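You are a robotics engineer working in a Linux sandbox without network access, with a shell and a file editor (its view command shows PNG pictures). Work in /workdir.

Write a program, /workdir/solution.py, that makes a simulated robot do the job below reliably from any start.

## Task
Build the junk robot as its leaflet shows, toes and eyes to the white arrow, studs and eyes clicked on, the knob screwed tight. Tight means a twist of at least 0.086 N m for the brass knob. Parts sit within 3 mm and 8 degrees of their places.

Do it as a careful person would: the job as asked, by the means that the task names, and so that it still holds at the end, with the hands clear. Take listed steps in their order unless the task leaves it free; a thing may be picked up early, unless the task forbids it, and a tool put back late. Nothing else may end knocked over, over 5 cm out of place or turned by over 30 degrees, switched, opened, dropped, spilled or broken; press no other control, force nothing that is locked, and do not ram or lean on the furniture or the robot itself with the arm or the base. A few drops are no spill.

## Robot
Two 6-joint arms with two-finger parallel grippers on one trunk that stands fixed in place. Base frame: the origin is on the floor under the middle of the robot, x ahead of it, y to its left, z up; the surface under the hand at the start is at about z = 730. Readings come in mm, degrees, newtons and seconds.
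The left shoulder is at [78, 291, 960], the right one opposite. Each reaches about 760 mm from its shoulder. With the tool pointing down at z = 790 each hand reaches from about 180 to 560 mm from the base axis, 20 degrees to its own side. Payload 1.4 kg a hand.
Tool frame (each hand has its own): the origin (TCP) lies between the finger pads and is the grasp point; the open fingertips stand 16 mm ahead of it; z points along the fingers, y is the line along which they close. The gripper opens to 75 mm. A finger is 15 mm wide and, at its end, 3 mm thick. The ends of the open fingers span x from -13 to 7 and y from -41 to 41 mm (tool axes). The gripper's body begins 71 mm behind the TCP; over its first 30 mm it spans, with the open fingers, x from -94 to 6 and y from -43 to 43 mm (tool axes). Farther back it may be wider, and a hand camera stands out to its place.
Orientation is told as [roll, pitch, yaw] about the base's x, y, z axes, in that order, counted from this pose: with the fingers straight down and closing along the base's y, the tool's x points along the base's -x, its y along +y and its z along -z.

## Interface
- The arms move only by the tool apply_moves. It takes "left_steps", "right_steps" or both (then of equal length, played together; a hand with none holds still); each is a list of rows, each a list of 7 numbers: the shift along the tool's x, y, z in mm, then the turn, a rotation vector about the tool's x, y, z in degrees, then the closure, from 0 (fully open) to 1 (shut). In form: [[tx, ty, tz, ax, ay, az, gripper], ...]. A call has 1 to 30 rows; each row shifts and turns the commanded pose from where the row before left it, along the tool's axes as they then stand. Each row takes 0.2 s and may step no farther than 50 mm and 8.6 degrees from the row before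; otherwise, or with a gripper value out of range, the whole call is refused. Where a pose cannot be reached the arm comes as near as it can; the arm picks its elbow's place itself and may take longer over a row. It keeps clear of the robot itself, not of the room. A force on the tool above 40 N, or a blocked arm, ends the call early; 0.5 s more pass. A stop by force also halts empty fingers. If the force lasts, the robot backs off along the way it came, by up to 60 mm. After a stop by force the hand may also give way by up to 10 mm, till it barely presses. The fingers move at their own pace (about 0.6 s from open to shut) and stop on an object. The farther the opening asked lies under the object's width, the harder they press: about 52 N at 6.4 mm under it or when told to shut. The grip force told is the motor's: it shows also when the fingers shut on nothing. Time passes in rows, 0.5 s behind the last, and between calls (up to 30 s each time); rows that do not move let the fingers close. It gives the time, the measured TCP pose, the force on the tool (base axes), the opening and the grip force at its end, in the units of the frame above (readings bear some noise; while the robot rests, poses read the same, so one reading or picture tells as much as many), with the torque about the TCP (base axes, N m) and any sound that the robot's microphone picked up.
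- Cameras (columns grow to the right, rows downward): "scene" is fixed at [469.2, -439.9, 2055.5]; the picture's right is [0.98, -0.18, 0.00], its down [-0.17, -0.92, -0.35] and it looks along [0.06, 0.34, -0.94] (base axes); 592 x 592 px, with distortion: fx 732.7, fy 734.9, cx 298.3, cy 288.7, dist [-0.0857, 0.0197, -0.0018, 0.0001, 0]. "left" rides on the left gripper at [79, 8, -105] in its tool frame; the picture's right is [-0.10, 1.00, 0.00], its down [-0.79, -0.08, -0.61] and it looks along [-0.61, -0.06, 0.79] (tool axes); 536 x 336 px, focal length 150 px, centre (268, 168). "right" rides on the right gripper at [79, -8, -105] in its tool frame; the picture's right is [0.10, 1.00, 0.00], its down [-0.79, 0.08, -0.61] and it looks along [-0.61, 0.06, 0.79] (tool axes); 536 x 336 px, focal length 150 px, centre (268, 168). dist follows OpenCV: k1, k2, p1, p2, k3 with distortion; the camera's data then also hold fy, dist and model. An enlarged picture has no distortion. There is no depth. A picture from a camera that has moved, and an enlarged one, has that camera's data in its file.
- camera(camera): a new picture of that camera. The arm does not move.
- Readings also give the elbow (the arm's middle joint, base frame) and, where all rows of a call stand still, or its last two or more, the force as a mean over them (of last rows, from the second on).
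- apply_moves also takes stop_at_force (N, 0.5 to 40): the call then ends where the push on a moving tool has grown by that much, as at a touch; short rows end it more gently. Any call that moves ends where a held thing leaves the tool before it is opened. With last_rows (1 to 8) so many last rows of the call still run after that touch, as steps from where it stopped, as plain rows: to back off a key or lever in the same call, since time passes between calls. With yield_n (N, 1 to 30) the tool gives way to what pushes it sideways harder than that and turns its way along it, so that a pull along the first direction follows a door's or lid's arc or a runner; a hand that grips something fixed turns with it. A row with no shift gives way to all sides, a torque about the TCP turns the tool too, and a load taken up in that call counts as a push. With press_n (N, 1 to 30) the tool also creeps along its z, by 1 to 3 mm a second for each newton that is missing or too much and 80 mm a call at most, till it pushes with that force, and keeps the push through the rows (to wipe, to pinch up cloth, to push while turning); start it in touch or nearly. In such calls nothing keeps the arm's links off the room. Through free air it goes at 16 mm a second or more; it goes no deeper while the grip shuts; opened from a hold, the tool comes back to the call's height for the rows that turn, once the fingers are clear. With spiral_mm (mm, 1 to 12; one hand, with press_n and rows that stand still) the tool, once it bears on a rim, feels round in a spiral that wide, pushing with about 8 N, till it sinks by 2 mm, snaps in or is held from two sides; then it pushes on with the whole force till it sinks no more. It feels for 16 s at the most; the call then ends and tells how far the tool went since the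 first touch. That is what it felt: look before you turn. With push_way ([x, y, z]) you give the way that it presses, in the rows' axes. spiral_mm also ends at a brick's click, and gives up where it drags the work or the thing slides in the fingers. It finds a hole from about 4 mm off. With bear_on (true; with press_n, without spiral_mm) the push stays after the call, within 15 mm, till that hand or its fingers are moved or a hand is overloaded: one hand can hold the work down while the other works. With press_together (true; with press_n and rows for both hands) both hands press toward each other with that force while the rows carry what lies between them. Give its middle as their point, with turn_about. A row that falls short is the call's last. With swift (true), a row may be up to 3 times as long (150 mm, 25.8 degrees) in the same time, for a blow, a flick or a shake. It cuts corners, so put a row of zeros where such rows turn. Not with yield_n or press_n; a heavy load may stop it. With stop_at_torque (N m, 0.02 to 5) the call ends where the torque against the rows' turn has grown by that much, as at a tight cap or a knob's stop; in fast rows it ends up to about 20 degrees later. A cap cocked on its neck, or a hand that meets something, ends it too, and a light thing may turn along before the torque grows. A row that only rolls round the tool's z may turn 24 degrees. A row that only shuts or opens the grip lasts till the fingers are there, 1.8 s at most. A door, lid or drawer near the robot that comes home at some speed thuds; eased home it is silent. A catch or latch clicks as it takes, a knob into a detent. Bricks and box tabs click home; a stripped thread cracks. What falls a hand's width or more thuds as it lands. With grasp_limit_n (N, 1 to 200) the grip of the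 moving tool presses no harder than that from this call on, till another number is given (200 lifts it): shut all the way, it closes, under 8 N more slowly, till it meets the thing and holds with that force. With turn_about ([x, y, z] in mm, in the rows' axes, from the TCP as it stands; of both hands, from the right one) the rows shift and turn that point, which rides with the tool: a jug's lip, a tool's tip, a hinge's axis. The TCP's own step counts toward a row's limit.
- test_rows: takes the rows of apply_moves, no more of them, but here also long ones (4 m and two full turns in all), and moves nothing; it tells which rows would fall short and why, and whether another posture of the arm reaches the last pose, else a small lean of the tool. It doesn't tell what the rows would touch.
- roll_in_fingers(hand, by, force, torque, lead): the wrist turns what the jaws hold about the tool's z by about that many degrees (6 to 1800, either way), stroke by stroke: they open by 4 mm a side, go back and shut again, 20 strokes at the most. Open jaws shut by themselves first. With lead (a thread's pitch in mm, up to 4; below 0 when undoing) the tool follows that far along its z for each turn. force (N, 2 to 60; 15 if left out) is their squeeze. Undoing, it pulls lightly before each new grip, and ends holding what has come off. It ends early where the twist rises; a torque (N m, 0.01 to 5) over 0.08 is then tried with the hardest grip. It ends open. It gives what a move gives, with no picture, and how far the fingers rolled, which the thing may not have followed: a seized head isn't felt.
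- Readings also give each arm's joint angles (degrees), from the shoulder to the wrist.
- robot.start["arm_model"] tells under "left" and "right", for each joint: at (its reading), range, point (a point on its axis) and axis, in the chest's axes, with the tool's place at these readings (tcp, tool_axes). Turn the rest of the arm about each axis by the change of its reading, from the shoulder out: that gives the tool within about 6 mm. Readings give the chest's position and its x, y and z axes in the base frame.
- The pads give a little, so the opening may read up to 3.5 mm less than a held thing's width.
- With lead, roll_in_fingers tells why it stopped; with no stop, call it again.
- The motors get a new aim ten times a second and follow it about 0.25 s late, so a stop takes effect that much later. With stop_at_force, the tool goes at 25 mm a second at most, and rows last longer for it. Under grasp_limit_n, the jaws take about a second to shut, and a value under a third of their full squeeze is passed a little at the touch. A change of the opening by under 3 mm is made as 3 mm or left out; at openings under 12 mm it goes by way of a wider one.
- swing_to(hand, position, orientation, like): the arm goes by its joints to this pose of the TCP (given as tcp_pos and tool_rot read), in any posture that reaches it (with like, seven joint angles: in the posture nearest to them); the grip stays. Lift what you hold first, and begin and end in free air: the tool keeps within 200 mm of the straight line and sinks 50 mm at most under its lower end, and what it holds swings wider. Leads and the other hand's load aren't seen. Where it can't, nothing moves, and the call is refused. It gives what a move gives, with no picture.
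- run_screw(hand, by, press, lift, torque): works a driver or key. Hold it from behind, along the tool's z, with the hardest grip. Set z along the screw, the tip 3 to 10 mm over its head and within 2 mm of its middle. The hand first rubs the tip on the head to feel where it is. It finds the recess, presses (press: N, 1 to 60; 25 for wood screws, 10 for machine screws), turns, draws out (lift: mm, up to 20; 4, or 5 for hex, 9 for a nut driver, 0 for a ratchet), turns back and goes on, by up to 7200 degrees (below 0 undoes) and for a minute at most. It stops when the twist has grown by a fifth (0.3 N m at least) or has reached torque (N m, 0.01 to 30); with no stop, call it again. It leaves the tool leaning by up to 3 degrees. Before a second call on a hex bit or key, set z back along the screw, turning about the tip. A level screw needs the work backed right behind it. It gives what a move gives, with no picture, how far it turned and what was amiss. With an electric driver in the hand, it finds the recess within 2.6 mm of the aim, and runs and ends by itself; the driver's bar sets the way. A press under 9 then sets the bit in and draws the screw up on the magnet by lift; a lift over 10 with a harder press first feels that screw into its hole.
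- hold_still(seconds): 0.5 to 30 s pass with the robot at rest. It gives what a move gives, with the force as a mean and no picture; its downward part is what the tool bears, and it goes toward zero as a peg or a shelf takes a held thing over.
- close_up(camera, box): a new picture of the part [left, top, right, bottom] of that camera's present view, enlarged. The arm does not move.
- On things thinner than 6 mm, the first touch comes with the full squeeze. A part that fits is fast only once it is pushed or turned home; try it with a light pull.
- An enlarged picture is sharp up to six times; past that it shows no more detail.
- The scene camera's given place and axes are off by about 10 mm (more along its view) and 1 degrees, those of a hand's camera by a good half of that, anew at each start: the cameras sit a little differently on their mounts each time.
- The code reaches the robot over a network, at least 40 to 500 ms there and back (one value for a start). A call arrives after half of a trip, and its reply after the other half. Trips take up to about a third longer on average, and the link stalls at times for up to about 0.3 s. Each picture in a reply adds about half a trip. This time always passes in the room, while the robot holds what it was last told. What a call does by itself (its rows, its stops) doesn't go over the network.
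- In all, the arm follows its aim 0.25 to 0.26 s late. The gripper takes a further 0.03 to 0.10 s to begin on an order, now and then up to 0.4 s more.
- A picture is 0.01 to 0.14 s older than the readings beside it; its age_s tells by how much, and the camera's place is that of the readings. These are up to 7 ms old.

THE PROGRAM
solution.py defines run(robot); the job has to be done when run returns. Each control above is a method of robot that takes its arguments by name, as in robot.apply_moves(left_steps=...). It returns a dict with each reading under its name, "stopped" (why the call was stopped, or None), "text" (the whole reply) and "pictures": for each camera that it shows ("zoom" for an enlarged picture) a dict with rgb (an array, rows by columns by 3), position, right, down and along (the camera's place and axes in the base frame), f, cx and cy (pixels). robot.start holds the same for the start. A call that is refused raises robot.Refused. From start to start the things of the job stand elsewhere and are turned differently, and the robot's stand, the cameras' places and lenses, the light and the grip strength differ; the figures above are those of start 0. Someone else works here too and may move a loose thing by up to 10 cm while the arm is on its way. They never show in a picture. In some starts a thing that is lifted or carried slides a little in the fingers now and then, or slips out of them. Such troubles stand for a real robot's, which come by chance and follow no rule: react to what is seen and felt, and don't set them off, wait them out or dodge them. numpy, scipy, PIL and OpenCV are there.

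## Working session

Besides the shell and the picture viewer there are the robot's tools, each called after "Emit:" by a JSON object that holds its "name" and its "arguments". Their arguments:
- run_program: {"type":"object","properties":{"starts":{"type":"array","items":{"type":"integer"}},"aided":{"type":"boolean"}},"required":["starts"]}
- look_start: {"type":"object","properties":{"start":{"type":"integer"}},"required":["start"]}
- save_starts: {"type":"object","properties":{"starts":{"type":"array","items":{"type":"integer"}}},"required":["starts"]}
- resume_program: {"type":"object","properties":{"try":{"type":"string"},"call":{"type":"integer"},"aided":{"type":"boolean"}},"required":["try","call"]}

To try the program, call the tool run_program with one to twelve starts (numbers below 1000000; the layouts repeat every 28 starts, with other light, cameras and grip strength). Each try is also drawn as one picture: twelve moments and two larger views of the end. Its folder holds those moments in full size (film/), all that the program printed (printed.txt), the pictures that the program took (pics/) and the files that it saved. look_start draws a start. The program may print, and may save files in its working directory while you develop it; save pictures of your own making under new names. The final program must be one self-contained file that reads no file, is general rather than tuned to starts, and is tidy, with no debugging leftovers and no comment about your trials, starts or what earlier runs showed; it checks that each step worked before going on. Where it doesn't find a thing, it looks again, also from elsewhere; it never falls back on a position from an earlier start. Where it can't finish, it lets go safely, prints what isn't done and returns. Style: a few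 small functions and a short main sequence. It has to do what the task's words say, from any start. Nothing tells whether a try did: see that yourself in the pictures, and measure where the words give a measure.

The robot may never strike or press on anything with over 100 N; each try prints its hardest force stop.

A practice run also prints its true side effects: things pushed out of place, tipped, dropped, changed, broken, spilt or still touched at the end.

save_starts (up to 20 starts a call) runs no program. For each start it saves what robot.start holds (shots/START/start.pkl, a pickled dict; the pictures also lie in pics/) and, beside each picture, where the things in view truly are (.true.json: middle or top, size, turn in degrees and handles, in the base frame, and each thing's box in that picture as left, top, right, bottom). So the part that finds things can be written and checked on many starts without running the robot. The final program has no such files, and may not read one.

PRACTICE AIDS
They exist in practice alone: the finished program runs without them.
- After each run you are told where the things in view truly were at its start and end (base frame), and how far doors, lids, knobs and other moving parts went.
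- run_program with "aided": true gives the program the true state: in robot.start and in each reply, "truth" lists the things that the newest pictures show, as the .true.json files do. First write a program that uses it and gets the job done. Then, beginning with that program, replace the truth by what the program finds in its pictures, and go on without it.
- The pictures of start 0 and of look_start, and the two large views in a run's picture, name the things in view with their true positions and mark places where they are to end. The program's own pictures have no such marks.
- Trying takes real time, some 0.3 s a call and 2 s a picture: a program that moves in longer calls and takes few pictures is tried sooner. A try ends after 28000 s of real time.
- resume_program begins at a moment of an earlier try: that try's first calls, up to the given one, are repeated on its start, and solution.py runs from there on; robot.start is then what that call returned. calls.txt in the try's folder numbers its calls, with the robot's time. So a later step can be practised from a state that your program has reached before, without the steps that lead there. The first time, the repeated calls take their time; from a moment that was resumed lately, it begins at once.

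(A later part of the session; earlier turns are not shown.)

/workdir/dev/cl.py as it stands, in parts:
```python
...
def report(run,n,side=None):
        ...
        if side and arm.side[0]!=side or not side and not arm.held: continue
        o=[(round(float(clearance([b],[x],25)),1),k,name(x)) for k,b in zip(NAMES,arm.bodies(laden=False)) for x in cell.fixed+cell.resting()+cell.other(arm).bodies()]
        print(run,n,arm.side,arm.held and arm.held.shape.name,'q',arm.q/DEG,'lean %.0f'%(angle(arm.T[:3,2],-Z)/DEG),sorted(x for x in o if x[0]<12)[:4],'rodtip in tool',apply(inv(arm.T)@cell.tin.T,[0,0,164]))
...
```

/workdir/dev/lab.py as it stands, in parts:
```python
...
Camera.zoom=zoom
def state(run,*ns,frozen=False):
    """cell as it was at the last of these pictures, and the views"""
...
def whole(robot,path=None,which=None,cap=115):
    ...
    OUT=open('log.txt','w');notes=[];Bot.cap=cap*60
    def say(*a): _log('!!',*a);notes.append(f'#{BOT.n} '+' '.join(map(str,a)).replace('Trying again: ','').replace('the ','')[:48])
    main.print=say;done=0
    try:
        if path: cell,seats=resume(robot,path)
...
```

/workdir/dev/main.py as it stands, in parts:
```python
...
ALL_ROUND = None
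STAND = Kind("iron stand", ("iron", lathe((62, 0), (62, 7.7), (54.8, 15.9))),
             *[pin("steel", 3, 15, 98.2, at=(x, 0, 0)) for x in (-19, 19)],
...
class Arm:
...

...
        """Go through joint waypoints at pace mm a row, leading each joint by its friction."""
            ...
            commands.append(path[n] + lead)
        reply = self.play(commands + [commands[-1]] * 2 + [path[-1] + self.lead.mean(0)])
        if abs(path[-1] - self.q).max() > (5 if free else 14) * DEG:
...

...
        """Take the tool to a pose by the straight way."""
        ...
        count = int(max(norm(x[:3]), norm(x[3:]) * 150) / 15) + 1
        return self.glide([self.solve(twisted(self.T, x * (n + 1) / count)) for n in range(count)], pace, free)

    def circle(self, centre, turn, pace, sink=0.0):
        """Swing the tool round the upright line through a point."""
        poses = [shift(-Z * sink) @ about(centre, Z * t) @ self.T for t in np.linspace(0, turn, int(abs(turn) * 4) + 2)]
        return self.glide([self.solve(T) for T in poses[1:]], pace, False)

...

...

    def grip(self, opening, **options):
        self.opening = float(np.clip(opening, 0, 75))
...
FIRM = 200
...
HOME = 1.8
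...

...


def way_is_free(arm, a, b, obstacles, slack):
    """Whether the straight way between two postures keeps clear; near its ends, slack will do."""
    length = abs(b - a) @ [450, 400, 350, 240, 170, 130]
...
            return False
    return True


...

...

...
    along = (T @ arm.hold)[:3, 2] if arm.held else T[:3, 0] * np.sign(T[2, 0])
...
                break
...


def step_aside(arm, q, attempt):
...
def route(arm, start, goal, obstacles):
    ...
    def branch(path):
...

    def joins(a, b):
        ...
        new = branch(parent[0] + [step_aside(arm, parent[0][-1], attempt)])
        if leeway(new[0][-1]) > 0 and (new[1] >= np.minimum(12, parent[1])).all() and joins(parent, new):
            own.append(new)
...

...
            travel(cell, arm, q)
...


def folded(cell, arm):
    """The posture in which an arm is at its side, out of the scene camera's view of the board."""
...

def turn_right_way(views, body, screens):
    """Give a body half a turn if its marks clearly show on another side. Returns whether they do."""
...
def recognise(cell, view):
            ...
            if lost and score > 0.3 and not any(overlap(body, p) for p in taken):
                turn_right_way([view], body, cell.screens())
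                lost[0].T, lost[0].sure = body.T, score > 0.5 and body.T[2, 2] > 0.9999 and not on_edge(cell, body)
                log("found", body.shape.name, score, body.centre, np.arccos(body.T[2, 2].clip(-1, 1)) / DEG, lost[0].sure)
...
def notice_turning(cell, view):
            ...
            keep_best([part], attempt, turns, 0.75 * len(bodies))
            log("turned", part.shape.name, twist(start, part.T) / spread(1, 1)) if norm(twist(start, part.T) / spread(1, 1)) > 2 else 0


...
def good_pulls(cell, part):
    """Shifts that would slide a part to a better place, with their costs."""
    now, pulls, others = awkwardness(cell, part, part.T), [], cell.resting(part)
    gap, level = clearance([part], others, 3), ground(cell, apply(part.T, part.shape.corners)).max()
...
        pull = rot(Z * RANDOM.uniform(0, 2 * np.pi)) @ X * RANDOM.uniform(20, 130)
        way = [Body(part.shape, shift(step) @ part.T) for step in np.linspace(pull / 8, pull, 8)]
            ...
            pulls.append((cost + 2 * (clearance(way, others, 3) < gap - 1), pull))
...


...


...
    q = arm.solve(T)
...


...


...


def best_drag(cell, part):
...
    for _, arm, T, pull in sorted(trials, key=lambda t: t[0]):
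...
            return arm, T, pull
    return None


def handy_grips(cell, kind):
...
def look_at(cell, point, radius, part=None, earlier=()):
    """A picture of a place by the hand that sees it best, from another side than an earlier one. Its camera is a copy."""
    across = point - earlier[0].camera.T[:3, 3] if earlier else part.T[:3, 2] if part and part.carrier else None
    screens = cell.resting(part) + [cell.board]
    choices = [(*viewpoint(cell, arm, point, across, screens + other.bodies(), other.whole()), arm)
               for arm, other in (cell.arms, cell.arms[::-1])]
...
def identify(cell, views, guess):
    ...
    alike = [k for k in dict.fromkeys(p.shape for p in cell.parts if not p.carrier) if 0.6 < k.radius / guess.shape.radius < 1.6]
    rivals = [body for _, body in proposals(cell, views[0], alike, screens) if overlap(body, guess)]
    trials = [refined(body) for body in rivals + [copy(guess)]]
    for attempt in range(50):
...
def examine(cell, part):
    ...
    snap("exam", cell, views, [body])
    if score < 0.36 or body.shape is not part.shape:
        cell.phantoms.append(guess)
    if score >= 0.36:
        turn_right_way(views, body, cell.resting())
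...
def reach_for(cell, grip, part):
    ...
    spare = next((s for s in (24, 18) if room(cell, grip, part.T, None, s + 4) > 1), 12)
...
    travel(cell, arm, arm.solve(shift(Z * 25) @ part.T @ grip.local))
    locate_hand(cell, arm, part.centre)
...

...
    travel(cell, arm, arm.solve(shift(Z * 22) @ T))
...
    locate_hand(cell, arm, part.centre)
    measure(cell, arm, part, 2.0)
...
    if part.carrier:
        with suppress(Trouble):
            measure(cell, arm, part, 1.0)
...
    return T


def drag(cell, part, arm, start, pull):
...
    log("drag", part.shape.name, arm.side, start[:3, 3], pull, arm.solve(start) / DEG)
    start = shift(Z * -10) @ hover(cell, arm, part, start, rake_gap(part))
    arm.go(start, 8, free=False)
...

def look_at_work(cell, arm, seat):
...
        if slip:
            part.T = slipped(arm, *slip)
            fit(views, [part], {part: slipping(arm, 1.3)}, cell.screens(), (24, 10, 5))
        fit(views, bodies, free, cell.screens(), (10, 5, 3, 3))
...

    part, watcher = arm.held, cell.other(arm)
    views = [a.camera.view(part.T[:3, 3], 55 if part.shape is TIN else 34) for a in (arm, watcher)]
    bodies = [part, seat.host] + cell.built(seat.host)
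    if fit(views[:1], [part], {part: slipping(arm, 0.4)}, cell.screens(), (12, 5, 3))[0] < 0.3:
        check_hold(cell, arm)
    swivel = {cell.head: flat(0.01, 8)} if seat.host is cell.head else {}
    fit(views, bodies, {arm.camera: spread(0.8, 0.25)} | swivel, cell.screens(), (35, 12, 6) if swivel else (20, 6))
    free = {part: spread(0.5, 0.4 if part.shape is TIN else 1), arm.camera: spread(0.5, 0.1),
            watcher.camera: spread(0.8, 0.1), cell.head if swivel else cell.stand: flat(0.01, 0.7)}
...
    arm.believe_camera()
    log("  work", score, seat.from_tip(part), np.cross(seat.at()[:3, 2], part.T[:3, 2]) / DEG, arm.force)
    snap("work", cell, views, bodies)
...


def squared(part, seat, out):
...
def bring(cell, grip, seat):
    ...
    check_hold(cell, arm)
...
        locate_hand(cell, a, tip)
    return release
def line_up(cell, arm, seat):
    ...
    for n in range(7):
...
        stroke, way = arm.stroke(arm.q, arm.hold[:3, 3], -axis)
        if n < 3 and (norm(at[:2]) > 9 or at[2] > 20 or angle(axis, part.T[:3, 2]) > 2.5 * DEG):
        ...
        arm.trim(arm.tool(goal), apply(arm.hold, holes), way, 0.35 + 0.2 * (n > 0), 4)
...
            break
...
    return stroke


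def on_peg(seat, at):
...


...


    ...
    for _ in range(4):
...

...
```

```bash
cd /workdir/dev; cat > e_.py <<'E'
from ed import *
func('clearance','''
def clearances(movers, obstacles, enough):
    """The distance of each mover from each obstacle, less their berths; never more than enough."""
    centres = np.array([b.centre for b in obstacles])
    radii = np.array([b.shape.radius + b.berth for b in obstacles])
    gaps = np.full((len(movers), len(obstacles)), float(enough))
    for a, row in zip(movers, gaps):
        for n in np.flatnonzero(norm(centres - a.centre) - radii < a.shape.radius + a.berth + enough):
            small, large = sorted((a, obstacles[n]), key=lambda b: b.shape.radius)
            points, berth = apply(inv(large.T) @ small.T, small.shape.cloud), small.berth + large.berth
            for piece in large.shape.pieces:
                near = points[(abs(points - piece.centre) < piece.half + row[n] + berth).all(1)]
                if len(near):
                    row[n] = min(row[n], piece.distance(near).min() - berth)
    return gaps


def clearance(movers, obstacles, enough=15.0):
    return clearances(movers, obstacles, enough).min()
''')
func('way_is_free','''
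def margins(arm, q, obstacles):
    """An arm's clearance from things and, apart from that, from the robot itself with its wide berth."""
    gaps, wide = clearances(arm.bodies(q), obstacles, 15).min(0), np.array([b.berth > 15 for b in obstacles])
    return np.array([gaps[~wide].min(), gaps[wide].min()])


def way_is_free(arm, a, b, obstacles, slack):
    """Whether the straight way between two postures keeps clear; near its ends, slack will do."""
    length = abs(b - a) @ [450, 400, 350, 240, 170, 130]
    for t in RANDOM.permutation(np.linspace(0, 1, int(length / 28) + 3)[1:-1]):
        wanted = np.minimum(slack[0] + t * length / 15, slack[1] + (1 - t) * length / 15).clip(max=14)
        if (margins(arm, a + t * (b - a), obstacles) < wanted).any():
            return False
    return True
''')
func('escape','''
def escape(arm, q, obstacles, legs=3):
    """Postures on a way from q out into the open, in a few straight legs."""
    def gaps_at(posture):
        return clearances(arm.bodies(posture), obstacles, OPEN)

    def want(gaps):
        return OPEN - gaps[:, ~wide].min() + max(8 - gaps[:, wide].min(), 0) / 2

    T, wide, start = arm.tool(q), np.array([b.berth > 15 for b in obstacles]), gaps_at(q)
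    back, trials = -T[:3, 2], [(want(start) + 2, [q])]
    along = (T @ arm.hold)[:3, 2] if arm.held else T[:3, 0] * np.sign(T[2, 0])
    aside = unit(np.cross(Z, T[:3, 3] - arm.shoulder))
    ways = [back, Z, back + Z, back * [1, 1, 0.1], along, along + back, back - along, aside, -aside, X, X + Z]
    for way in unit(np.array(ways)) if legs and want(start) > 0 else ():
        path, gaps, least, harm = [q], start, start, 0
        while want(gaps) > 0 and len(path) < 14 and harm + 0.3 * len(path) < min(cost for cost, _ in trials):
            path = path + [arm.solve(shift(way * 10 * len(path)) @ T)]
            if leeway(path[-1]) < min(leeway(q), -DEG):
                break
            gaps = gaps_at(path[-1])
            least = np.minimum(least, gaps)
            harm = 5 * (np.minimum(start, np.where(wide, 2, 6)) - least).max(initial=0)
            trials += [(want(gaps) + 0.3 * len(path) + harm, path)] * int(want(gaps) < want(start))
    path = min(trials, key=lambda t: t[0])[1]
    return path + escape(arm, path[-1], obstacles, legs - 1)[1:] if len(path) > 1 else path
''')
rep('''        return path, clearance(arm.bodies(path[-1]), obstacles) - 2
''','''        return path, margins(arm, path[-1], obstacles) - 2
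''')
rep('new[1] >= min(12, parent[1]) and','(new[1] >= np.minimum(12, parent[1])).all() and')
rep('''def folded(cell, arm):''','''def set_fingers(cell, arm, opening):
    """Open or shut the empty fingers, in a place where they meet nothing on their way."""
    for attempt in range(200 * (abs(opening - arm.opening) > 1)):
        q, obstacles = step_aside(arm, arm.q, attempt) if attempt else arm.q, cell.obstacles(arm)
        sweep = [finger for gap in np.linspace(arm.gap, opening, 6) for finger in fingers(arm.tool(q), gap)]
        if clearance(sweep, obstacles[1:]) > 10 and (not attempt or leeway(q) > 0 and clearance(arm.bodies(q), obstacles) > 10):
            travel(cell, arm, q)
            return arm.grip(opening)
    if abs(opening - arm.opening) > 1:
        raise Blocked(f"no room for the {arm.side} fingers")


def folded(cell, arm):''')
rep('''    arm.opening = arm.gap = min(grip.width + spare, 75)
''','''    set_fingers(cell, arm, min(grip.width + spare, 75))
''')
func('hover','''
def hover(cell, arm, part, T, gap):
    """Bring the fingertips to just over a pose in which they are at a part. Returns that pose, newly measured."""
    set_fingers(cell, arm, gap)
    travel(cell, arm, arm.solve(shift(Z * 22) @ T))
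    before = part.centre
    locate_hand(cell, arm, part.centre)
    measure(cell, arm, part, 2.0)
    T = shift(part.centre - before) @ T
    arm.go(shift(Z * 9) @ T, 8)
    if part.carrier:
        with suppress(Trouble):
            measure(cell, arm, part, 1.0)
    arm.trim(shift(Z * 9) @ T, [Z * 16], Z, 1.2, 6)
    return T
''')
rep('''    """Draw a part along under a fingertip, then look where it has got to."""''','''    """Rake a part along with the fingertips, then look where it has got to."""''')
rep('shift(Z * -14) @ hover(cell, arm, part, start)','shift(Z * -10) @ hover(cell, arm, part, start, rake_gap(part))')
func('fingertip_on','''
def fingertips_at(arm, point, lean, roll):
    """A pose, drawn at random, in which the fingertips are at a point; they lean by so many degrees and roll by up to so many."""
    corners, (aside, share) = box((-6.5, 5.5), (0,), (16,)), RANDOM.uniform(-1, 1, 2)
    R = rot(Z * (heading(point - arm.shoulder) + 0.5 * aside)) @ rot(-Y * lean * DEG) @ DOWN @ rot(Z * share * roll * DEG)
    return pose(R, point - R @ corners[np.argmin(corners @ R[2])])
''')
func('tip_room','''
def tip_room(cell, arm, T, gap, part):
    """The clearance of an arm whose fingers are at T, apart from the part that they touch."""
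    q = arm.solve(T)
    return clearance(arm.bodies(q, gap), cell.obstacles(arm, part), 10) if leeway(q) > DEG else 0


def rake_gap(part):
    return 0.4 * part.shape.grips[0][1]


def rakes(cell, part):
    """Ways, drawn at random, to set the fingertips behind a part: cost, arm, tool pose and the direction in which they rake."""
    skin, gap = apply(part.T, part.shape.skin[:, :3]), rake_gap(part)
    for arm in cell.arms * 300:
        point = apply(part.T, part.shape.grips[RANDOM.integers(len(part.shape.grips))][0])
        far, top = norm((point - arm.shoulder)[:2]), skin[norm((skin - point)[:, :2]) < 8, 2].max()
        lean, point[2] = np.interp(far, [380, 720], [0, 64]) + RANDOM.uniform(-10, 10), top - RANDOM.uniform(3, 12)
        T = fingertips_at(arm, point, lean, np.interp(lean, [0, 50], [90, 15]))
        way = unit(T[:3, 0] * [1, 1, 0])
        behind = (shift(-way * by) @ T for by in np.arange(6, 60 * (far < 750), 1.5))
        T = next((P for P in behind if clearance(fingers(P, gap), [part], 3) > 1.5), None)
        if T is not None and all(tip_room(cell, arm, shift(Z * up) @ T, gap, part) > 1.5 + up / 8 for up in (0, 22)):
            yield arm.strain(T) + (point[2] - top) / 8 + abs(T[2, 1]), arm, T, way
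''')
func('best_drag','''
def best_drag(cell, part):
    """An arm, a tool pose and a shift by which the fingertips rake a part to a better place; or None."""
    starts = list(rakes(cell, part))
    trials = [(cost + extra + arm.strain(shift(pull) @ T) + 3 * angle(way, pull), arm, T, pull)
              for cost, pull in good_pulls(cell, part) for extra, arm, T, way in starts if angle(way, pull) < 25 * DEG]
    for _, arm, T, pull in sorted(trials, key=lambda t: t[0]):
        if all(tip_room(cell, arm, shift(step) @ T, rake_gap(part), part) > 1 for step in np.linspace(pull, pull / 6, 6)):
            return arm, T, pull
    return None
''')
rep('''with their costs, the best first."""''','''with their costs."""''')
rep('''    return sorted(pulls, key=lambda p: p[0])''','''    return pulls''')
rep('''    for _ in range(250):
        pull =''','''    for _ in range(500):
        pull =''')
rep('tip_room(cell, arm, P, stud)','tip_room(cell, arm, P, 4, stud)')
rep('fingertip_on(arm, apply(stud.T, 12 * Z), RANDOM.uniform(0, 60))','fingertips_at(arm, apply(stud.T, 11 * Z), RANDOM.uniform(0, 60), 40)')
rep('''    T, arm.clicks = hover(cell, arm, stud, T), 0
    arm.go(shift(-2 * Z) @ T, 5, free=False)''','''    T, arm.clicks = hover(cell, arm, stud, shift(T[:3, 2] * [-3, -3, 0]) @ T, 4), 0
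    arm.go(shift(-4 * Z) @ T, 5, free=False)''')
rep('''        if arm.opening == 0:
            arm.grip(0)
            if arm.held and arm.gap < 2:''','''        if arm.opening == 0:
            arm.grip(0)
            if arm.held not in (None, cell.stand) and arm.gap < 2:''')
# ---- pushing and threading
func('push','''
    def push(self, force, point, wiggle=0.0):
        """Press with a force at a point (in the tool's frame), circling with another across it; then ease off."""
        across = wiggle * unit(np.cross(force, X + Y + Z))
        held = [force + rot(unit(force) * n * np.pi / 3) @ across * min(0.4 + n / 8, 1) for n in range(14 if wiggle else 2)]
        forces = np.vstack([np.linspace(0, force, int(norm(force) / 2) + 2), held, np.outer([1, 0.7, 0.4, 0.1], force)])
        return self.play(self.q + self.lead.mean(0) + forces @ self.sway(self.q, point).T / STIFFNESS)
''',cls=True)
func('on_peg','''
def on_peg(seat, at):
    return -at[2] > {KNOB: 2, STUD: 2.5, EYEBALL: 4.1}.get(seat.kind, 3.5) and norm(at[:2]) < 3.5 - at[2] / 15


def coax(arm, seat):
    """Push the held part gently onto its peg, wiggling it; an eye toward the rod, so that the head does not turn."""
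    way = unit(seat.at(2)[:3, 3] - apply(seat.host.T, Z * seat.local[2, 3])) if seat.level else Z
    arm.push(-way * (2.8 if seat.level else 5), arm.hold[:3, 3], 1.4 if seat.level else 2.5)
''')
func('thread','''
def thread(cell, arm, seat):
    """Start the held part onto its peg: by strokes of one joint, and by coaxing where it sticks."""
    for _ in range(4):
        stroke, at = line_up(cell, arm, seat), seat.from_tip(arm.held)
        for n in range(4):
            if n < 2 or at[2] > 1.5:
                arm.glide([arm.q + stroke * (at[2] + min(seat.peg - 1.5, 8) + n / 2)], 4, False)
            else:
                coax(arm, seat)
            look_at_work(cell, arm, seat)
            before, at = at, seat.from_tip(arm.held)
            if on_peg(seat, at):
                return
            if norm(at[:2]) > 1.6 + abs(at[2]) / 5 or n > 1 and at[2] > before[2] - 0.4:
                break
        arm.glide([arm.q - stroke * (14 - at[2])], 6, False)
    raise Trouble(f"the {seat.kind.name} does not go onto its peg")
''')
func('slide','''
def slide(cell, arm, seat, release):
    """Move the held part along its peg until it is about so far out."""
    wanted = release + (8 if seat.kind is KNOB else 1 if seat.level else 5)
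    for most, beyond in ((20, 3), (99, 4), (15, 7), (15, 10)):
        at = seat.from_tip(arm.held)
        out = seat.peg + at[2]
        if out > wanted and on_peg(seat, at):
            arm.go(squared(arm.held, seat, max(wanted - beyond, out - most)) @ inv(arm.hold), 6, free=False)
            look_at_work(cell, arm, seat)
    if seat.kind in (SHOE, HEAD):
        arm.trim(seat.at() @ inv(arm.hold), apply(arm.hold, [20 * X, -20 * X]), Z, 0.8, 100)
''')
rep('''        if seat.kind is not STUD:
            return slide(cell, arm, seat, release)
        for force in (24, 34):
            if not arm.clicks:
                arm.push(-Z * force, arm.hold[:3, 3])''','''        if seat.kind not in (STUD, EYEBALL):
            slide(cell, arm, seat, release)
        for force, wiggle in ((24, 0), (33, 2)):
            if seat.kind is STUD and not arm.clicks:
                arm.push(-Z * force, arm.hold[:3, 3], wiggle)''')
rep('not on_peg(seat, at * [0.6, 0.6, 2])','not on_peg(seat, at * [0.6, 0.6, 1] - 1.5 * Z)')
func('look_at_work','''
def look_at_work(cell, arm, seat):
    """Measure, with both hands' cameras, how the held part stands to its peg. Returns whether both pictures bear that out."""
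    def attempt(variant):
        lost, slip = variant
        for view in views * lost:
            fit([view], bodies[1:], {view.camera: spread(3.5, 0.3)}, cell.screens(), (70, 24, 8, 4))
        if slip:
            part.T = slipped(arm, *slip)
            fit(views, [part], {part: slipping(arm, 1.3)}, cell.screens(), (24, 10, 5))
        fit(views, bodies, free, cell.screens(), (10, 5, 3, 3))
        matches = [agreement(view, body, cell.screens()) for view in views for body in bodies[:2]]
        return 0.6 * min(matches) + 0.4 * np.mean(matches) - 0.02 * bool(slip) - 0.02 * lost

    part, watcher = arm.held, cell.other(arm)
    views = [a.camera.view(part.T[:3, 3], 55 if part.shape is TIN else 34) for a in (arm, watcher)]
    bodies = [part, seat.host] + cell.built(seat.host)
    if fit(views[:1], [part], {part: slipping(arm, 0.4)}, cell.screens(), (12, 5, 3))[0] < 0.3:
        check_hold(cell, arm)
    swivel = {cell.head: flat(0.01, 8)} if seat.host is cell.head else {}
    fit(views, bodies, {arm.camera: spread(0.8, 0.25)} | swivel, cell.screens(), (35, 12, 6) if swivel else (20, 6))
    free = {part: spread(0.5, 0.4 if part.shape is TIN else 1), arm.camera: spread(0.5, 0.1),
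            watcher.camera: spread(0.8, 0.1), cell.head if swivel else cell.stand: flat(0.01, 0.7)}
    score = keep_best(list(free), attempt, [(lost, slip) for slip in SLIPS for lost in (0, 1)], 0.44)
    arm.believe_camera()
    log("  work", score, seat.from_tip(part), np.cross(seat.at()[:3, 2], part.T[:3, 2]) / DEG, arm.force)
    snap("work", cell, views, bodies)
    return score > 0.3
''')
rep('''        at, before, axis = look_at_work(cell, arm, seat), arm.q, seat.at()[:3, 2]
''','''        seen = look_at_work(cell, arm, seat)
        at, before, axis = seat.from_tip(part), arm.q, seat.at()[:3, 2]
''')
rep('''        if arm.q is before:
            break
    return stroke''','''        if arm.q is before or n > 2 and not seen:
            break
    if not seen:
        raise Trouble(f"the {seat.kind.name} and its peg do not show as expected")
    return stroke''')
rep('''    for a in cell.arms:
        locate_hand(cell, a, tip)''','''    for a in (cell.other(arm), arm):
        locate_hand(cell, a, tip)''')
rep('''def keep_best(''','''def agreement(view, body, others):
    """The share of a body's outline that lies on a picture's edges; a half where too little of it shows."""
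    count = len(outline(view, body, others)[0])
    return (fit([view], [body], {view.camera: spread(0.01, 0.001)}, others, (3,))[0] * (count + 5) + 10) / (count + 20)


def keep_best(''')
# ---- knob
rep('TIGHT = 0.13','TIGHT = 0.11')
func('twirl','''
def twirl(cell, grip, knob, turn, squeeze, pace):
    """Give the knob one stroke; the squeeze limits the twist, as the pads slip. Returns the twist read at its end."""
    arm = grip.arm
    arm.trim(knob.T @ grip.local, [Z * 12], Z, 2, 2.5)
    arm.grip(0, grasp_limit_n=squeeze)
    torque = arm.circle(knob.T[:3, 3], turn, pace, -1.3 * turn)[arm.side + "_moment"][2]
    arm.grip(grip.width + 16)
    done = heading((inv(knob.T) @ arm.T @ inv(grip.local))[:, 0])
    log("  stroke", squeeze, done / DEG, torque)
    arm.glide([arm.solve(knob.T @ pose(rot(Z * t)) @ grip.local) for t in np.linspace(done, 0, 6)[1:]], 38)
    measure(cell, arm, knob, 1.0)
    return torque
''')
func('screw','''
def screw(cell, seat):
    """Run the knob down in a light grip until it sinks no more, then tighten it in short firm strokes."""
    knob, outs, light, firm = seat.part, [np.inf] * 3, [], []
    grip, turn = turning_grip(cell, knob, -130 * DEG)
    reach_for(cell, grip, knob)
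    while len(outs) < 6 or outs[-1] < outs[-3] + turn / 20:
        light.append(twirl(cell, grip, knob, turn, 8, 32))
        outs.append(seat.peg + seat.from_tip(knob)[2])
        log("  out", outs[-1])
    for squeeze in range(28, 52, 4):
        if not seat.fast and outs[-1] < 3:
            firm.append(twirl(cell, grip, knob, max(turn, -35 * DEG), squeeze, 10) - min(np.median(light), 0.03))
            locate_hand(cell, grip.arm, cell.tin.centre)
            measure(cell, grip.arm, knob, 1.0)
            seat.fast = len(firm) > 2 and np.mean(firm[-3:]) > TIGHT
    withdraw(cell, grip.arm)
''')
rep('''    def circle(self, centre, turn, pace, sink=0.0, **options):''','''    def circle(self, centre, turn, pace, sink=0.0):''')
rep('for T in poses[1:]], pace, False, **options)','for T in poses[1:]], pace, False)')
rep('def go(self, T, pace, free=True, **options):','def go(self, T, pace, free=True):')
rep('for n in range(count)], pace, free, **options)','for n in range(count)], pace, free)')
rep('def glide(self, way, pace=30.0, free=True, **options):','def glide(self, way, pace=30.0, free=True):')
rep('[path[-1] + self.lead.mean(0)], **options)','[path[-1] + self.lead.mean(0)])')
E
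python3 e_.py && bash build.sh; cat t_exam.py; cat smoke.py; cat cl.py
```

```text
from lab import *
import lab
os.chdir('/workdir/tmp');os.makedirs('ov',exist_ok=True)
for run in sys.argv[1:]:
  ns=sorted(int(f[:-4]) for f in os.listdir(f'/workdir/runs/{run}/st'))
  for f in sorted(glob.glob(f'/workdir/runs/{run}/ov/*exam*')):
    n=int(f[-13:-9]);i=ns.index(n);cell,views=state(run,ns[i-2],n,frozen=True)
    c0=state(run,ns[i-3])[0]
    k=min((k for k,p in enumerate(c0.parts) if p.T is not None and not p.sure),key=lambda k:sum(norm(v.pixels(c0.parts[k].centre)-v.size/2) for v in views))
    g=Body(c0.parts[k].shape,c0.parts[k].T);cell.parts[k].T=None;t=time.process_time()
    s,b=identify(cell,views,g);print(run,n,g.shape.name,'%.2f'%s,b.centre.round(1),'%.1fs'%(time.process_time()-t))
"""kinematic fake robot that shows the believed world: catches python errors"""
from t_plan import *
import lab
RGB={n:tuple(float(x) for x in np.clip(np.exp(np.array([c[0],0,c[1]])-(c[0]+c[1])/3+np.clip((c[3]+c[4])/2,-1.5,1))*140-12,0,255)) for n,c in COLOURS.items()}
class Sim:
    Refused=KeyError
    def __init__(s,k):
        s.cell=world(k);s.start=Fake(k).start;s.q={a.side:a.q for a in s.cell.arms};s.c=dict(s.q);s.gap=dict(left=75,right=75);s.last={}
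    def reply(s,**k):
        r=dict(heard="snap"*int(min(s.gap.values())<3 or any(46<g<47 for g in s.gap.values())),stopped=None,text='',clock=0,**k)
        for a in s.cell.arms:
            T=frames(s.q[a.side])[-1];r.update({a.side+'_tcp_pos':T[:3,3]+a.shoulder,a.side+'_tool_rot':Rotation.from_matrix(T[:3,:3]@DOWN).as_euler('xyz',degrees=True),a.side+'_finger_gap':s.gap[a.side],a.side+'_contact_force':[0,0,0],a.side+'_moment':[0,0,0],a.side+'_grasp_force':0})
        return r
    def swing_to(s,hand,**k): s.c[hand]=s.q[hand];return s.reply()
    def hold_still(s,**k): return s.reply()
    def apply_moves(s,**k):
        for a in s.cell.arms:
            for r in k.get(a.side+'_steps',[]):
                r=np.array(r);assert norm(r[:3])<50 and norm(r[3:6])<8.6 and 0<=r[6]<=1,r
                c=s.c[a.side]=joints(frames(s.c[a.side])[-1]@pose(rot(r[3:6]*DEG),r[:3]));s.q[a.side]=np.clip(s.q[a.side],c-FRICTION,c+FRICTION);g=75*(1-r[6])
                if g<s.gap[a.side] and not a.held:
                    P=np.vstack([apply(inv(a.tool(s.q[a.side]))@p.T,p.shape.skin[:,:3]) for p in s.cell.resting()]);P=P[(abs(P[:,1])<s.gap[a.side]/2)&(P[:,2]<16)&(P[:,2]>-20)&(abs(P[:,0])<7)]
                    g=max(g,np.ptp(P[:,1]) if len(P) else 0)
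                if not a.held or g>s.gap[a.side]: s.gap[a.side]=g
        return s.reply()|({'stopped':'torque'} if k.get('stop_at_torque',0)>.11 else {})
    def close_up(s,camera,box):
        cam={'scene':s.cell.scene,'left':s.cell.arms[0].camera,'right':s.cell.arms[1].camera}[camera];z=cam.size[0]/(box[2]-box[0]);d=cam.data
        p=dict(rgb=np.full((*cam.size[::-1],3),(80,110,90),np.uint8),f=d['f']*z,cx=(d['cx']-box[0])*z,cy=(d['cy']-box[1])*z);v=View(p,cam)
        s.last.update({q:q.T for q in s.cell.parts if q.T is not None})
        paint(v,[s.cell.board],p['rgb'],RGB);paint(v,[b for b in s.cell.screens() if b is not s.cell.board]+[Body(q.shape,shift([-30,-20,0])@s.last[q]) for q in s.cell.parts if q.T is None],p['rgb'],RGB|{'any':(170,110,70)})
        return s.reply(pictures={'zoom':p})
_fit=main.fit
def fit(views,bodies,free,*a,**k):
    L=[b.local for b in free];r=_fit(views,bodies,free,*a,**k)
    if sys._getframe(1).f_code.co_name in('proposals','examine'): return r
    for b,l in zip(free,L): b.local=l
    return np.maximum(r,.9)
main.fit=fit
_cm=main.colour_match
main.colour_match=lambda *a:_cm(*a) if sys._getframe(1).f_code.co_name in('credit','examine') else max(_cm(*a),.5)
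def fake(k):
    s=Sim(k);os.makedirs('/workdir/tmp/smoke',exist_ok=True);os.chdir('/workdir/tmp/smoke');bot=begin(s);main.snap=lambda*a:0;lab._rec=lambda x:0;main.log=lab._log
    for o in [s.cell.scene,*s.cell.arms,*[a.camera for a in s.cell.arms]]: o.robot=bot
    for a in s.cell.arms: park(s.cell,a)
    return s.cell
if __name__=='__main__':
    cell=fake(int(sys.argv[1]));seats=cell.seats;a,b=map(int,sys.argv[2:4])
    for s in seats[:a]: s.part=p=cell.loose(s.kind)[0];p.T=s.at();p.attach(s.host)
    cell.parts[5].sure=False;look_round(cell,[SHOE])
    _s=main.screw
    def screw(c,s): s.part.T=s.at(1);_s(c,s)
    main.screw=screw
    for s in agenda(seats)[a:b]: mount(cell,s)
    import resource;print(resource.getrusage(0).ru_maxrss//1024)
    print('smoke ok')
from lab import *
NAMES=['fingerL','fingerR','hand','stalk','lens','wrist','fore']
def name(b): return getattr(b.shape,'name',None) or SHAPES[id(b.shape)]
def report(run,n,side=None):
    cell,_=state(run,n)
    for arm in cell.arms:
        if side and arm.side[0]!=side or not side and not arm.held: continue
        o=[(round(float(clearance([b],[x],25)),1),k,name(x)) for k,b in zip(NAMES,arm.bodies(laden=False)) for x in cell.fixed+cell.resting()+cell.other(arm).bodies()]
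        print(run,n,arm.side,arm.held and arm.held.shape.name,'q',arm.q/DEG,'lean %.0f'%(angle(arm.T[:3,2],-Z)/DEG),sorted(x for x in o if x[0]<12)[:4],'rodtip in tool',apply(inv(arm.T)@cell.tin.T,[0,0,164]))
    return cell
if __name__=='__main__':
    for n in sys.argv[2:]: report(sys.argv[1],int(n))
```

```bash
cd /workdir/dev; cat > e_.py <<'E'
from ed import *
func('turn_right_way','''
def marks_shown(views, body, screens):
    """How clearly the pictures show a body's marks where its pose has them."""
    marks = Body(body.shape.marks, body.T)
    colours, piece = map(np.concatenate, zip(*[surface(view, marks, [body] + screens) for view in views]))
    red, blue, light = tints(colours)
    tint = (-0.35 * blue, blue, light + 0.2) if body.shape is TIN else (red, blue, light)  # its peg mirrors the teal
    return (likeness(tint, marks.shape.colours[piece].T) - 0.35).sum()


def pupil_shown(views, body, screens):
    """How clearly the pictures show an eye's pupil, which is wider than its hole, on the side where its pose has it."""
    evidence = 0
    for view in views:
        facing = unit(view.camera.T[:3, 3] - body.centre) @ body.T[:3, 2]
        rings = apply(body.T, [lathe((radius, 10.4 * (facing > 0)), sides=12) for radius in (3.9, 6.8)])
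        inner, outer = tints(view.colours(view.pixels(rings)))[2]
        evidence += 5 * facing * (outer - inner - 0.4).clip(-0.4, 0.4) @ visible(view.camera.T[:3, 3], rings[0], screens)
    return evidence


def turn_right_way(views, body, screens):
    """Give a body half a turn if its marks clearly show on another side. Returns whether they do."""
    kind, screens = body.shape, [b for b in screens if b is not body]
    if not kind.marks and kind is not EYEBALL:
        return False
    poses = [kind.flipped(body.T, axis) for axis in [0 * X, Z] + [X, Y] * (kind in (HEAD, EYEBALL))]
    scores = [(marks_shown if kind.marks else pupil_shown)(views, Body(kind, T), screens) + 5 * (T is poses[0]) for T in poses]
    log("  marks", np.array(scores))
    body.T = poses[np.argmax(scores)]
    return np.argmax(scores) > 0


def try_all_turns(view, body, screens):
    """Settle on its edges how a body is turned whose colours hardly tell."""
    def attempt(turn):
        body.T = body.T @ pose(rot(Z * turn * DEG))
        return fit([view], [body], {body: flat(1.5, 6)}, screens, (14, 5, 3))[0]

    keep_best([body], attempt, range(0, 360, 12))
''')
rep('''                turn_right_way([view], body, cell.screens())
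                lost[0]''','''                if body.shape is STAND:
                    try_all_turns(view, body, cell.screens())
                turn_right_way([view], body, cell.screens())
                lost[0]''')
rep('''    rivals = [body for _, body in proposals(cell, views[0], alike, screens) if overlap(body, guess)]''',
'''    rivals = [body for _, body in proposals(cell, views[0], alike, screens)
              if overlap(body, guess) or body.shape is guess.shape and norm(body.centre - guess.centre) < 25]''')
rep('score < 0.36 or body.shape','score < 0.3 or body.shape')
rep('if score >= 0.36:','if score >= 0.3:')
func('viewpoint','''
def viewpoint(cell, arm, point, across, screens, work, steep=False):
    """The worth of the best posture for seeing a point square to a direction, from above if steep; and that posture."""
    spots, obstacles = point + 7 * np.vstack([EYE, -EYE, 0 * X]), cell.obstacles(arm) + work
    best = -np.inf, None
    for n in range(2500):
        if n > 300 and best[1] is not None and n % 300 == 1:
            break
        bearing = heading(point - arm.shoulder) + RANDOM.uniform(-1.2, 1.2)
        aside, distance = rot(Z * bearing) @ Y * RANDOM.uniform(-0.4, 0.4), RANDOM.uniform(150, 300 + 160 * (n > 600))
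        q = aiming(arm, point + aside * distance, distance, bearing, RANDOM.uniform(-10, 95) * DEG,
                   RANDOM.uniform(5, 35) * DEG) if n else arm.q
        camera = arm.tool(q) @ arm.mount
        if n and leeway(q) < 0 or min(arm.tool(q)[2, 3], camera[2, 3]) < BOARD_LEVEL + (65 if n else 55):
            continue
        sight = point - camera[:3, 3]
        worth = min(np.sin(angle(sight, across)), 0.85) + steep * min(-unit(sight)[2], 0.85) - norm(sight) / 400
        worth -= 0.2 + 0.15 * arm.strain(arm.tool(q)) if n else 0
        if worth + 1 > best[0] and angle(sight, camera[:3, 2]) < 40 * DEG:
            worth += visible(camera[:3, 3], spots, screens + arm.bodies(q)).mean()
            if worth > best[0] and clearance(arm.bodies(q), obstacles, 20) >= (20 if n else 13):
                best = worth, q
    return best
''')
rep('''    across = point - earlier[0].camera.T[:3, 3] if earlier else part.T[:3, 2] if part and part.carrier else None
    screens = cell.resting(part) + [cell.board]
    choices = [(*viewpoint(cell, arm, point, across, screens + other.bodies(), other.whole()), arm)''',
'''    loose, screens = not (part and part.carrier), cell.resting(part) + [cell.board]
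    across = point - earlier[0].camera.T[:3, 3] if earlier else 0 * Z if loose else part.T[:3, 2]
    choices = [(*viewpoint(cell, arm, point, across, screens + other.bodies(), other.whole(), loose), arm)''')
rep('''        starts = [(out, spin) for out in outs for spin in spins]
''','''        starts = [(out, spin) for out in outs for spin in spins] + [(0, spin) for spin in range(55, 320, 20) if len(spins) > 1]
''')
rep('if part.T is not None and len(cell.loose(seat.kind)) > known:','if part.T is not None and part.sure and len(cell.loose(seat.kind)) > known:')
rep('''            log("turned", part.shape.name, twist(start, part.T) / spread(1, 1)) if norm(twist(start, part.T) / spread(1, 1)) > 2 else 0
''','''            log("turned", part.shape.name, twist(start, part.T) / spread(1, 1)) if norm(twist(start, part.T) / spread(1, 1)) > 2 else 0
''')
rep('''        except Trouble as trouble:
            print(f"Trying again: {trouble}")''','''        except Exception as trouble:
            print(f"Trying again: {trouble}")''')
E
python3 e_.py && bash build.sh
python3 - <<'E'
s=open('/workdir/dev/lab.py').read()
s=s.replace("""    def say(*a): _log('!!',*a);""","""    def say(*a):
        if sys.exc_info()[1] is not None and not isinstance(sys.exc_info()[1],(Trouble,Stop)): traceback.print_exc(file=OUT);notes.append('BUG')
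        _log('!!',*a);""")
s=s.replace("""def state(run,""","""def up(cell):
    for a in cell.arms:
        if not hasattr(a,'aim'): a.aim=frames(a.told)[-1]
    return cell
def state(run,""")
open('/workdir/dev/lab.py','w').write(s)
E
cat > t_survey.py <<'E'
"""replay the first survey of stored runs"""
from lab import *
import re
out=[];main.log=lambda *a:out.append(a)
def replay(run):
    n=int(re.search(r'#(\d+) found',open(f'../runs/{run}/log.txt').read())[1]);ns=[]
    while os.path.exists(f'../runs/{run}/st/{n-len(ns)}.pkl'): ns.insert(0,n-len(ns))
    cell,views=state(run,*ns);whole=views.pop(0);cell.scene.zoom=lambda *a:views.pop(0);view=survey(cell)
    fit([view],[cell.board],{cell.scene:[5,5,8,.004,.004,.002]},cell.screens(),(6,4,3));balance(cell,view);find_easel(cell,whole);out.clear();recognise(cell,view);return cell,view
if __name__=='__main__':
  for s in sys.argv[2:]:
    run=f'{sys.argv[1]}_start{s}';cell,view=replay(run);tr=json.load(open(glob.glob(f'../shots/{s}/pics/*scene*.true.json')[0]))
    tr=tr if isinstance(tr,list) else next(v for v in tr.values() if isinstance(v,list))
    st=next(t for t in tr if 'stand' in str(t.get('name')))
    print(s,round(heading(cell.stand.T[:,0])/DEG,1),{k:v for k,v in st.items() if 'turn' in k or 'yaw' in k},[(b[1][:3],a[1].round(),round(b[4])) for a,b in zip(out,out[1:]) if a[0]=='  marks' and b[1] in('eye','iron stand')])
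E
(python3 t_survey.py 030 14 15 17 18 & python3 t_survey.py 030 19 20 21 22 23; wait) 2>&1 | sed 's/array//g' | tail -20; bash lg.sh 030_start17 1900 1930 150
```

```text
14 -45.9 {'yaw': -45.0} [('iro', ([25.,  3.]), 0), ('eye', ([ 29.,  24., -24., -24.]), 7)]
15 -46.1 {'yaw': -45.0} [('iro', ([22.,  8.]), 0), ('eye', ([ 22.,  17., -17., -17.]), 2), ('eye', ([ 16.,  11., -11., -11.]), 107)]
17 -44.0 {'yaw': -45.0} [('iro', ([25.,  3.]), 0), ('eye', ([ 25.,  20., -20., -20.]), 4)]
18 -46.1 {'yaw': -44.0} [('iro', ([25.,  4.]), 0), ('eye', ([ 22.,  17., -17., -17.]), 0), ('eye', ([ 23.,  18., -18., -18.]), 0)]
19 -150.4 {'yaw': -149.0} [('iro', ([24.,  7.]), 0), ('eye', ([ 22.,  17., -17., -17.]), 0), ('eye', ([ 28.,  23., -23., -23.]), 0)]
20 -46.1 {'yaw': -45.0} [('iro', ([25.,  8.]), 0), ('eye', ([ 25.,  20., -21., -21.]), 0), ('eye', ([ 25.,  20., -20., -20.]), 0)]
21 -46.1 {'yaw': -45.0} [('iro', ([23.,  1.]), 0), ('eye', ([ 26.,  21., -21., -21.]), 0), ('eye', ([ 26.,  21., -21., -21.]), 180)]
22 -46.1 {'yaw': -45.0} [('iro', ([26., 10.]), 0), ('eye', ([ 22.,  17., -17., -17.]), 2), ('eye', ([ 26.,  21., -22., -22.]), 180)]
23 -123.7 {'yaw': -125.0} [('iro', ([13.,  3.]), 0), ('eye', ([ 22.,  17., -17., -17.]), 0), ('eye', ([ 22.,  17., -17., -17.]), 7)]
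#1901 work 0.5 [0.89 -20.3 8.44] [-2.08 -4.36 -2.74] [-2. -2.4 -0.2]
#1904 work 0.55 [3.82 -28.75 18.07] [0.24 0.51 0.78] [-0.6 -0.3 -0.7]
#1907 work 0.59 [28.47 -64.11 17.07] [0.21 0.44 -0.48] [0.3 2.5 10.5]
#1911 work 0.52 [69.5 -65.32 14.47] [-0.8 -1.64 -1.42] [-1.2 -1.5 12.9]
#1911 trim failed 0 [2.08 12.78 56.7]
#1914 work 0.59 [78.26 -64.32 0.81] [-1.27 -2.58 -1.56] [0.4 3.8 6.8]
#1917 work 0.57 [80.39 -61.72 1.8] [-1.59 -3.25 -1.59] [1.2 -0.4 6.6]
#1922 hold 0.48 [2.69 -0.1 -2.76 6.11 15.26 6.12]
#1922 work 0.54 [137.08 -63.34 13.] [-8.75 -18.09 0.92] [1.7 3.5 11.5]
#1927 hold 0.33 [2.18 -0.12 -3.27 -0.63 37.59 1.13]
#1927 work 0.39 [181.26 -101.74 13.39] [-15.47 -32.25 13.35] [0.8 -3.6 6.9]
#1929 !! Trying again: stopped in row 10 (right hand): the force on the tool passed its limit at 40 N (the readings are from after the stop); the comm
#1930 !! Trying again: no free place for the spring arm
```

```bash
cd /workdir/dev; bash lg.sh 030_start17 1870 1900 150; cat > t_.py <<'E'
from lab import *
M=moves('030_start17')
for n in range(1885,1912):
    if n in M: m=M[n];print(n,m['side'][0],m['by'],len(m['cmd']),'goal',(m['goal'][0]/DEG).round() if m['goal'] else '','q1',(m['q1']/DEG).round(),m['f'])
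E
python3 t_.py
```

```text
#1875 trim failed 6 [-1.68 -1.25 -9.15]
#1877 work 0.58 [-4.15 9.9 8.11] [-0.47 -0.98 -2.4] [-1.4 -2.3 -0.5]
#1880 work 0.55 [-3.37 -11.77 11.91] [-0.3 -0.63 -0.39] [3.1 4.7 -2.2]
#1881 trim 1 [-0.31 0.41 0.05]
#1883 work 0.55 [-4.03 0.91 10.35] [-0.5 -1.05 -1.08] [-1.8 -3.8 -0.4]
#1890 trim failed 7 [-1.19 -0.62 -5.44]
#1892 work 0.55 [-3.43 6.21 8.66] [-0.76 -1.59 -1.61] [-3.4 -4.9 0.3]
#1893 trim failed 1 [-2.89 -6. -7.1]
#1895 work 0.55 [-9.5 7.53 8.04] [-0.83 -1.74 -1.83] [-2.9 -6.1 0.5]
#1895 trim failed 0 [-2.12 -6.73 -7.54]
#1898 work 0.38 [-6.07 6.48 -1.2] [-2.1 -4.41 -3.71] [0.7 6.2 0.4]
1885 r nudge 2 goal  q1 [ 60.  72. -48.  20. -42. -93.] [-2.5 -4.4  0.8]
1886 r nudge 2 goal  q1 [ 60.  74. -50.  21. -43. -93.] [-1.4 -5.8  1. ]
1887 r nudge 2 goal  q1 [ 60.  74. -52.  23. -43. -93.] [-3.5 -6.8  0.7]
1888 r nudge 2 goal  q1 [ 60.  74. -52.  24. -43. -93.] [-0.8 -0.2  0.1]
1889 r nudge 2 goal  q1 [ 60.  75. -54.  25. -43. -93.] [-3.3 -6.1  0. ]
1890 r nudge 2 goal  q1 [ 60.  75. -54.  27. -43. -93.] [-3.4 -4.9  0.3]
1893 r nudge 2 goal  q1 [ 60.  78. -59.  28. -43. -93.] [-2.9 -6.1  0.5]
1896 r glide 10 goal [ 58.  78. -59.  28. -43. -93.] q1 [ 59.  79. -62.  30. -43. -93.] [0.7 6.2 0.4]
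1899 r glide 11 goal [ 60.  79. -62.  30. -43. -93.] q1 [ 60.  80. -60.  32. -43. -93.] [-2.  -2.4 -0.2]
1902 r glide 9 goal [ 59.  76. -61.  37. -38. -92.] q1 [ 60.  79. -61.  39. -38. -92.] [-0.6 -0.3 -0.7]
1905 r glide 23 goal [ 59.  86. -82.  52. -38. -92.] q1 [ 60.  83. -63.  46. -39. -91.] [ 0.3  2.5 10.5]
1909 r glide 31 goal [ 59.  86. -84.  63. -39. -92.] q1 [ 60.  83. -64.  61. -41. -91.] [-1.2 -1.5 12.9]
```

```bash
cd /workdir/dev; sed -i "s/a.side+'_moment':\[0,0,0\]/a.side+'_moment':[0,0,.2]/" smoke.py; (timeout 500 python3 smoke.py 3 0 30 > /tmp/sm1.txt 2>&1 &  cat > t_rake.py <<'E'
from lab import *
import re
main.log=lambda *a:0
for f in sorted(glob.glob('../runs/030_start*/log.txt')):
    run=f.split('/')[2];seen=set()
    for n,name in re.findall(r'#(\d+) drag (.*?) (?:left|right)',open(f).read())[:3]:
        n=max(k for k in range(int(n)+1) if os.path.exists(f'../runs/{run}/st/{k}.pkl'));n=next(k for k in range(n+1,n+30) if os.path.exists(f'../runs/{run}/st/{k}.pkl'))
        cell,(v,)=state(run,n);up(cell)
        part=min((p for p in cell.loose() if p.shape.name==name),key=lambda p:norm(v.pixels(p.centre)-v.size/2))
        t=time.process_time();R=list(rakes(cell,part));w=best_drag(cell,part)
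        print(run[9:],n,name,part.centre.round(),'board',apply(inv(cell.board.T),part.centre).round(),len(R),w and (w[0].side,(apply(w[1],Z*16)-part.centre).round(),w[2].round(),round(angle(w[1][:3,2],-Z)/DEG)),'%.0fs'%(time.process_time()-t))
E
timeout 500 python3 t_rake.py | sed 's/array//g'; wait); tail -5 /tmp/sm1.txt
```

```text
15 1055 eye [635. -32. 740.] board [258.  31.  -2.] 127 ('right', ([17.,  1.,  8.]), ([-128.,  -10.,    0.]), 50) 6s
15 1167 eye [622. -54. 740.] board [264.   5.  -2.] 175 ('right', ([18., 19.,  2.]), ([-73., -80.,   0.]), 52) 6s
15 1197 eye [620. -52. 730.] board [261.   6. -12.] 38 ('right', ([15., 16.,  5.]), ([-74., -80.,   0.]), 49) 4s
17 173 copper shoe [688. -30. 748.] board [227.   2.   6.] 0 None 6s
17 202 copper shoe [685. -33. 748.] board [226.  -3.   6.] 0 None 6s
17 699 eye [737. 143. 747.] board [141. 161.   5.] 0 None 2s
19 506 shoulder stud [694. -53. 736.] board [271.  84.  -6.] 0 None 4s
19 531 shoulder stud [660. -74. 736.] board [262.  44.  -6.] 7 ('right', ([14.,  3.,  6.]), ([-47., -32.,   0.]), 42) 4s
19 559 shoulder stud [644. -86. 735.] board [260.  24.  -7.] 51 ('right', ([14., 12.,  6.]), ([-41., -39.,   0.]), 41) 4s
20 531 shoulder stud [ 639. -103.  738.] board [282.  22.  -4.] 139 ('right', ([17., 14., -0.]), ([-74., -66.,   0.]), 44) 5s
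20 560 shoulder stud [ 635. -103.  738.] board [279.  19.  -4.] 156 ('right', ([17., 14., -0.]), ([-70., -60.,   0.]), 45) 5s
    measure(cell, arm, part, doubt)
    ~~~~~~~^^^^^^^^^^^^^^^^^^^^^^^^
  File "/workdir/dev/main.py", line 1895, in measure
    raise Trouble(f"the {part.shape.name} lies the other way round")
main.Trouble: the eye lies the other way round
```

```bash
cd /workdir/dev; cat > e_.py <<'E'
from ed import *
func('rakes','''
def rakes(cell, part):
    """Ways, drawn at random, to hook the fingers' edges over a part's far rim: cost, arm, tool pose and the way they rake."""
    skin, gap = apply(part.T, part.shape.skin[:, :3]), rake_gap(part)
    for arm in cell.arms * 500:
        top = apply(part.T, part.shape.grips[RANDOM.integers(len(part.shape.grips))][0])
        top[2] = skin[norm((skin - top)[:, :2]) < 8, 2].max() - 1
        lean = np.interp(norm((top - arm.shoulder)[:2]), [380, 730], [0, 64]) + RANDOM.uniform(-10, 10)
        T = fingertips_at(arm, top, lean, 75) @ shift(Z * RANDOM.uniform(4, 16))
        way, depth = unit(T[:3, 0] * [1, 1, 0]), top[2] - apply(T, [[6, s * gap / 2, 16] for s in (1, -1)])[:, 2].max()
        if depth < 0.5 or leeway(arm.solve(T)) < 0:
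            continue
        behind = (shift(-way * by) @ T for by in np.arange(6, 60, 1.5))
        T = next((P for P in behind if clearance(fingers(P, gap), [part], 3) > 1.5), None)
        if T is not None and all(tip_room(cell, arm, shift(Z * up) @ T, gap, part) > 1 + up / 8 for up in (0, 22)):
            yield arm.strain(T) - min(depth, 6) / 4 + abs(T[2, 1]), arm, T, way
''')
rep('rake_gap(part), part) > 1 for step','rake_gap(part), part) > 0.5 for step')
E
python3 e_.py && bash build.sh; sed -i 's/^main.fit=fit/main.fit=fit;main.pupil_shown=lambda *a:0/' smoke.py;  (timeout 500 python3 smoke.py 3 14 30 > /tmp/sm1.txt 2>&1 & timeout 500 python3 t_rake.py | sed 's/array//g'; wait); tail -5 /tmp/sm1.txt
```

```text
15 1055 eye [635. -32. 740.] board [258.  31.  -2.] 309 ('right', ([18.,  3.,  7.]), ([-127.,  -15.,    0.]), 48) 9s
15 1167 eye [622. -54. 740.] board [264.   5.  -2.] 404 ('right', ([13., 14.,  7.]), ([-71., -71.,   0.]), 47) 7s
15 1197 eye [620. -52. 730.] board [261.   6. -12.] 40 ('right', ([13., 12.,  7.]), ([-71., -76.,   0.]), 44) 6s
17 173 copper shoe [688. -30. 748.] board [227.   2.   6.] 47 ('right', ([ 13., -30.,   2.]), ([-33.,  62.,   0.]), 50) 5s
17 202 copper shoe [685. -33. 748.] board [226.  -3.   6.] 43 ('right', ([ 14., -27.,   1.]), ([-22.,  75.,   0.]), 51) 5s
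17 699 eye [737. 143. 747.] board [141. 161.   5.] 27 ('left', ([15., 13.,  1.]), ([-15., -35.,   0.]), 57) 3s
19 506 shoulder stud [694. -53. 736.] board [271.  84.  -6.] 34 ('right', ([ 8., 15.,  3.]), ([-26., -58.,   0.]), 53) 4s
19 531 shoulder stud [660. -74. 736.] board [262.  44.  -6.] 55 ('right', ([ 9., 11.,  5.]), ([-49., -73.,   0.]), 41) 5s
19 559 shoulder stud [644. -86. 735.] board [260.  24.  -7.] 103 ('right', ([16., 12.,  2.]), ([-44., -41.,   0.]), 38) 5s
20 531 shoulder stud [ 639. -103.  738.] board [282.  22.  -4.] 311 ('right', ([16., 10.,  5.]), ([-82., -57.,   0.]), 43) 6s
20 560 shoulder stud [ 635. -103.  738.] board [279.  19.  -4.] 321 ('right', ([14., 11.,  4.]), ([-74., -61.,   0.]), 46) 6s
#344   seat 0.64 [0. 0. 0.] [0. 0. 0.]
#349   seat 0.64 [0. 0. 0.] [0. 0. 0.]
#355   seat 0.76 [0. 0. 0.] [0. 0. 0.]
278
smoke ok
```

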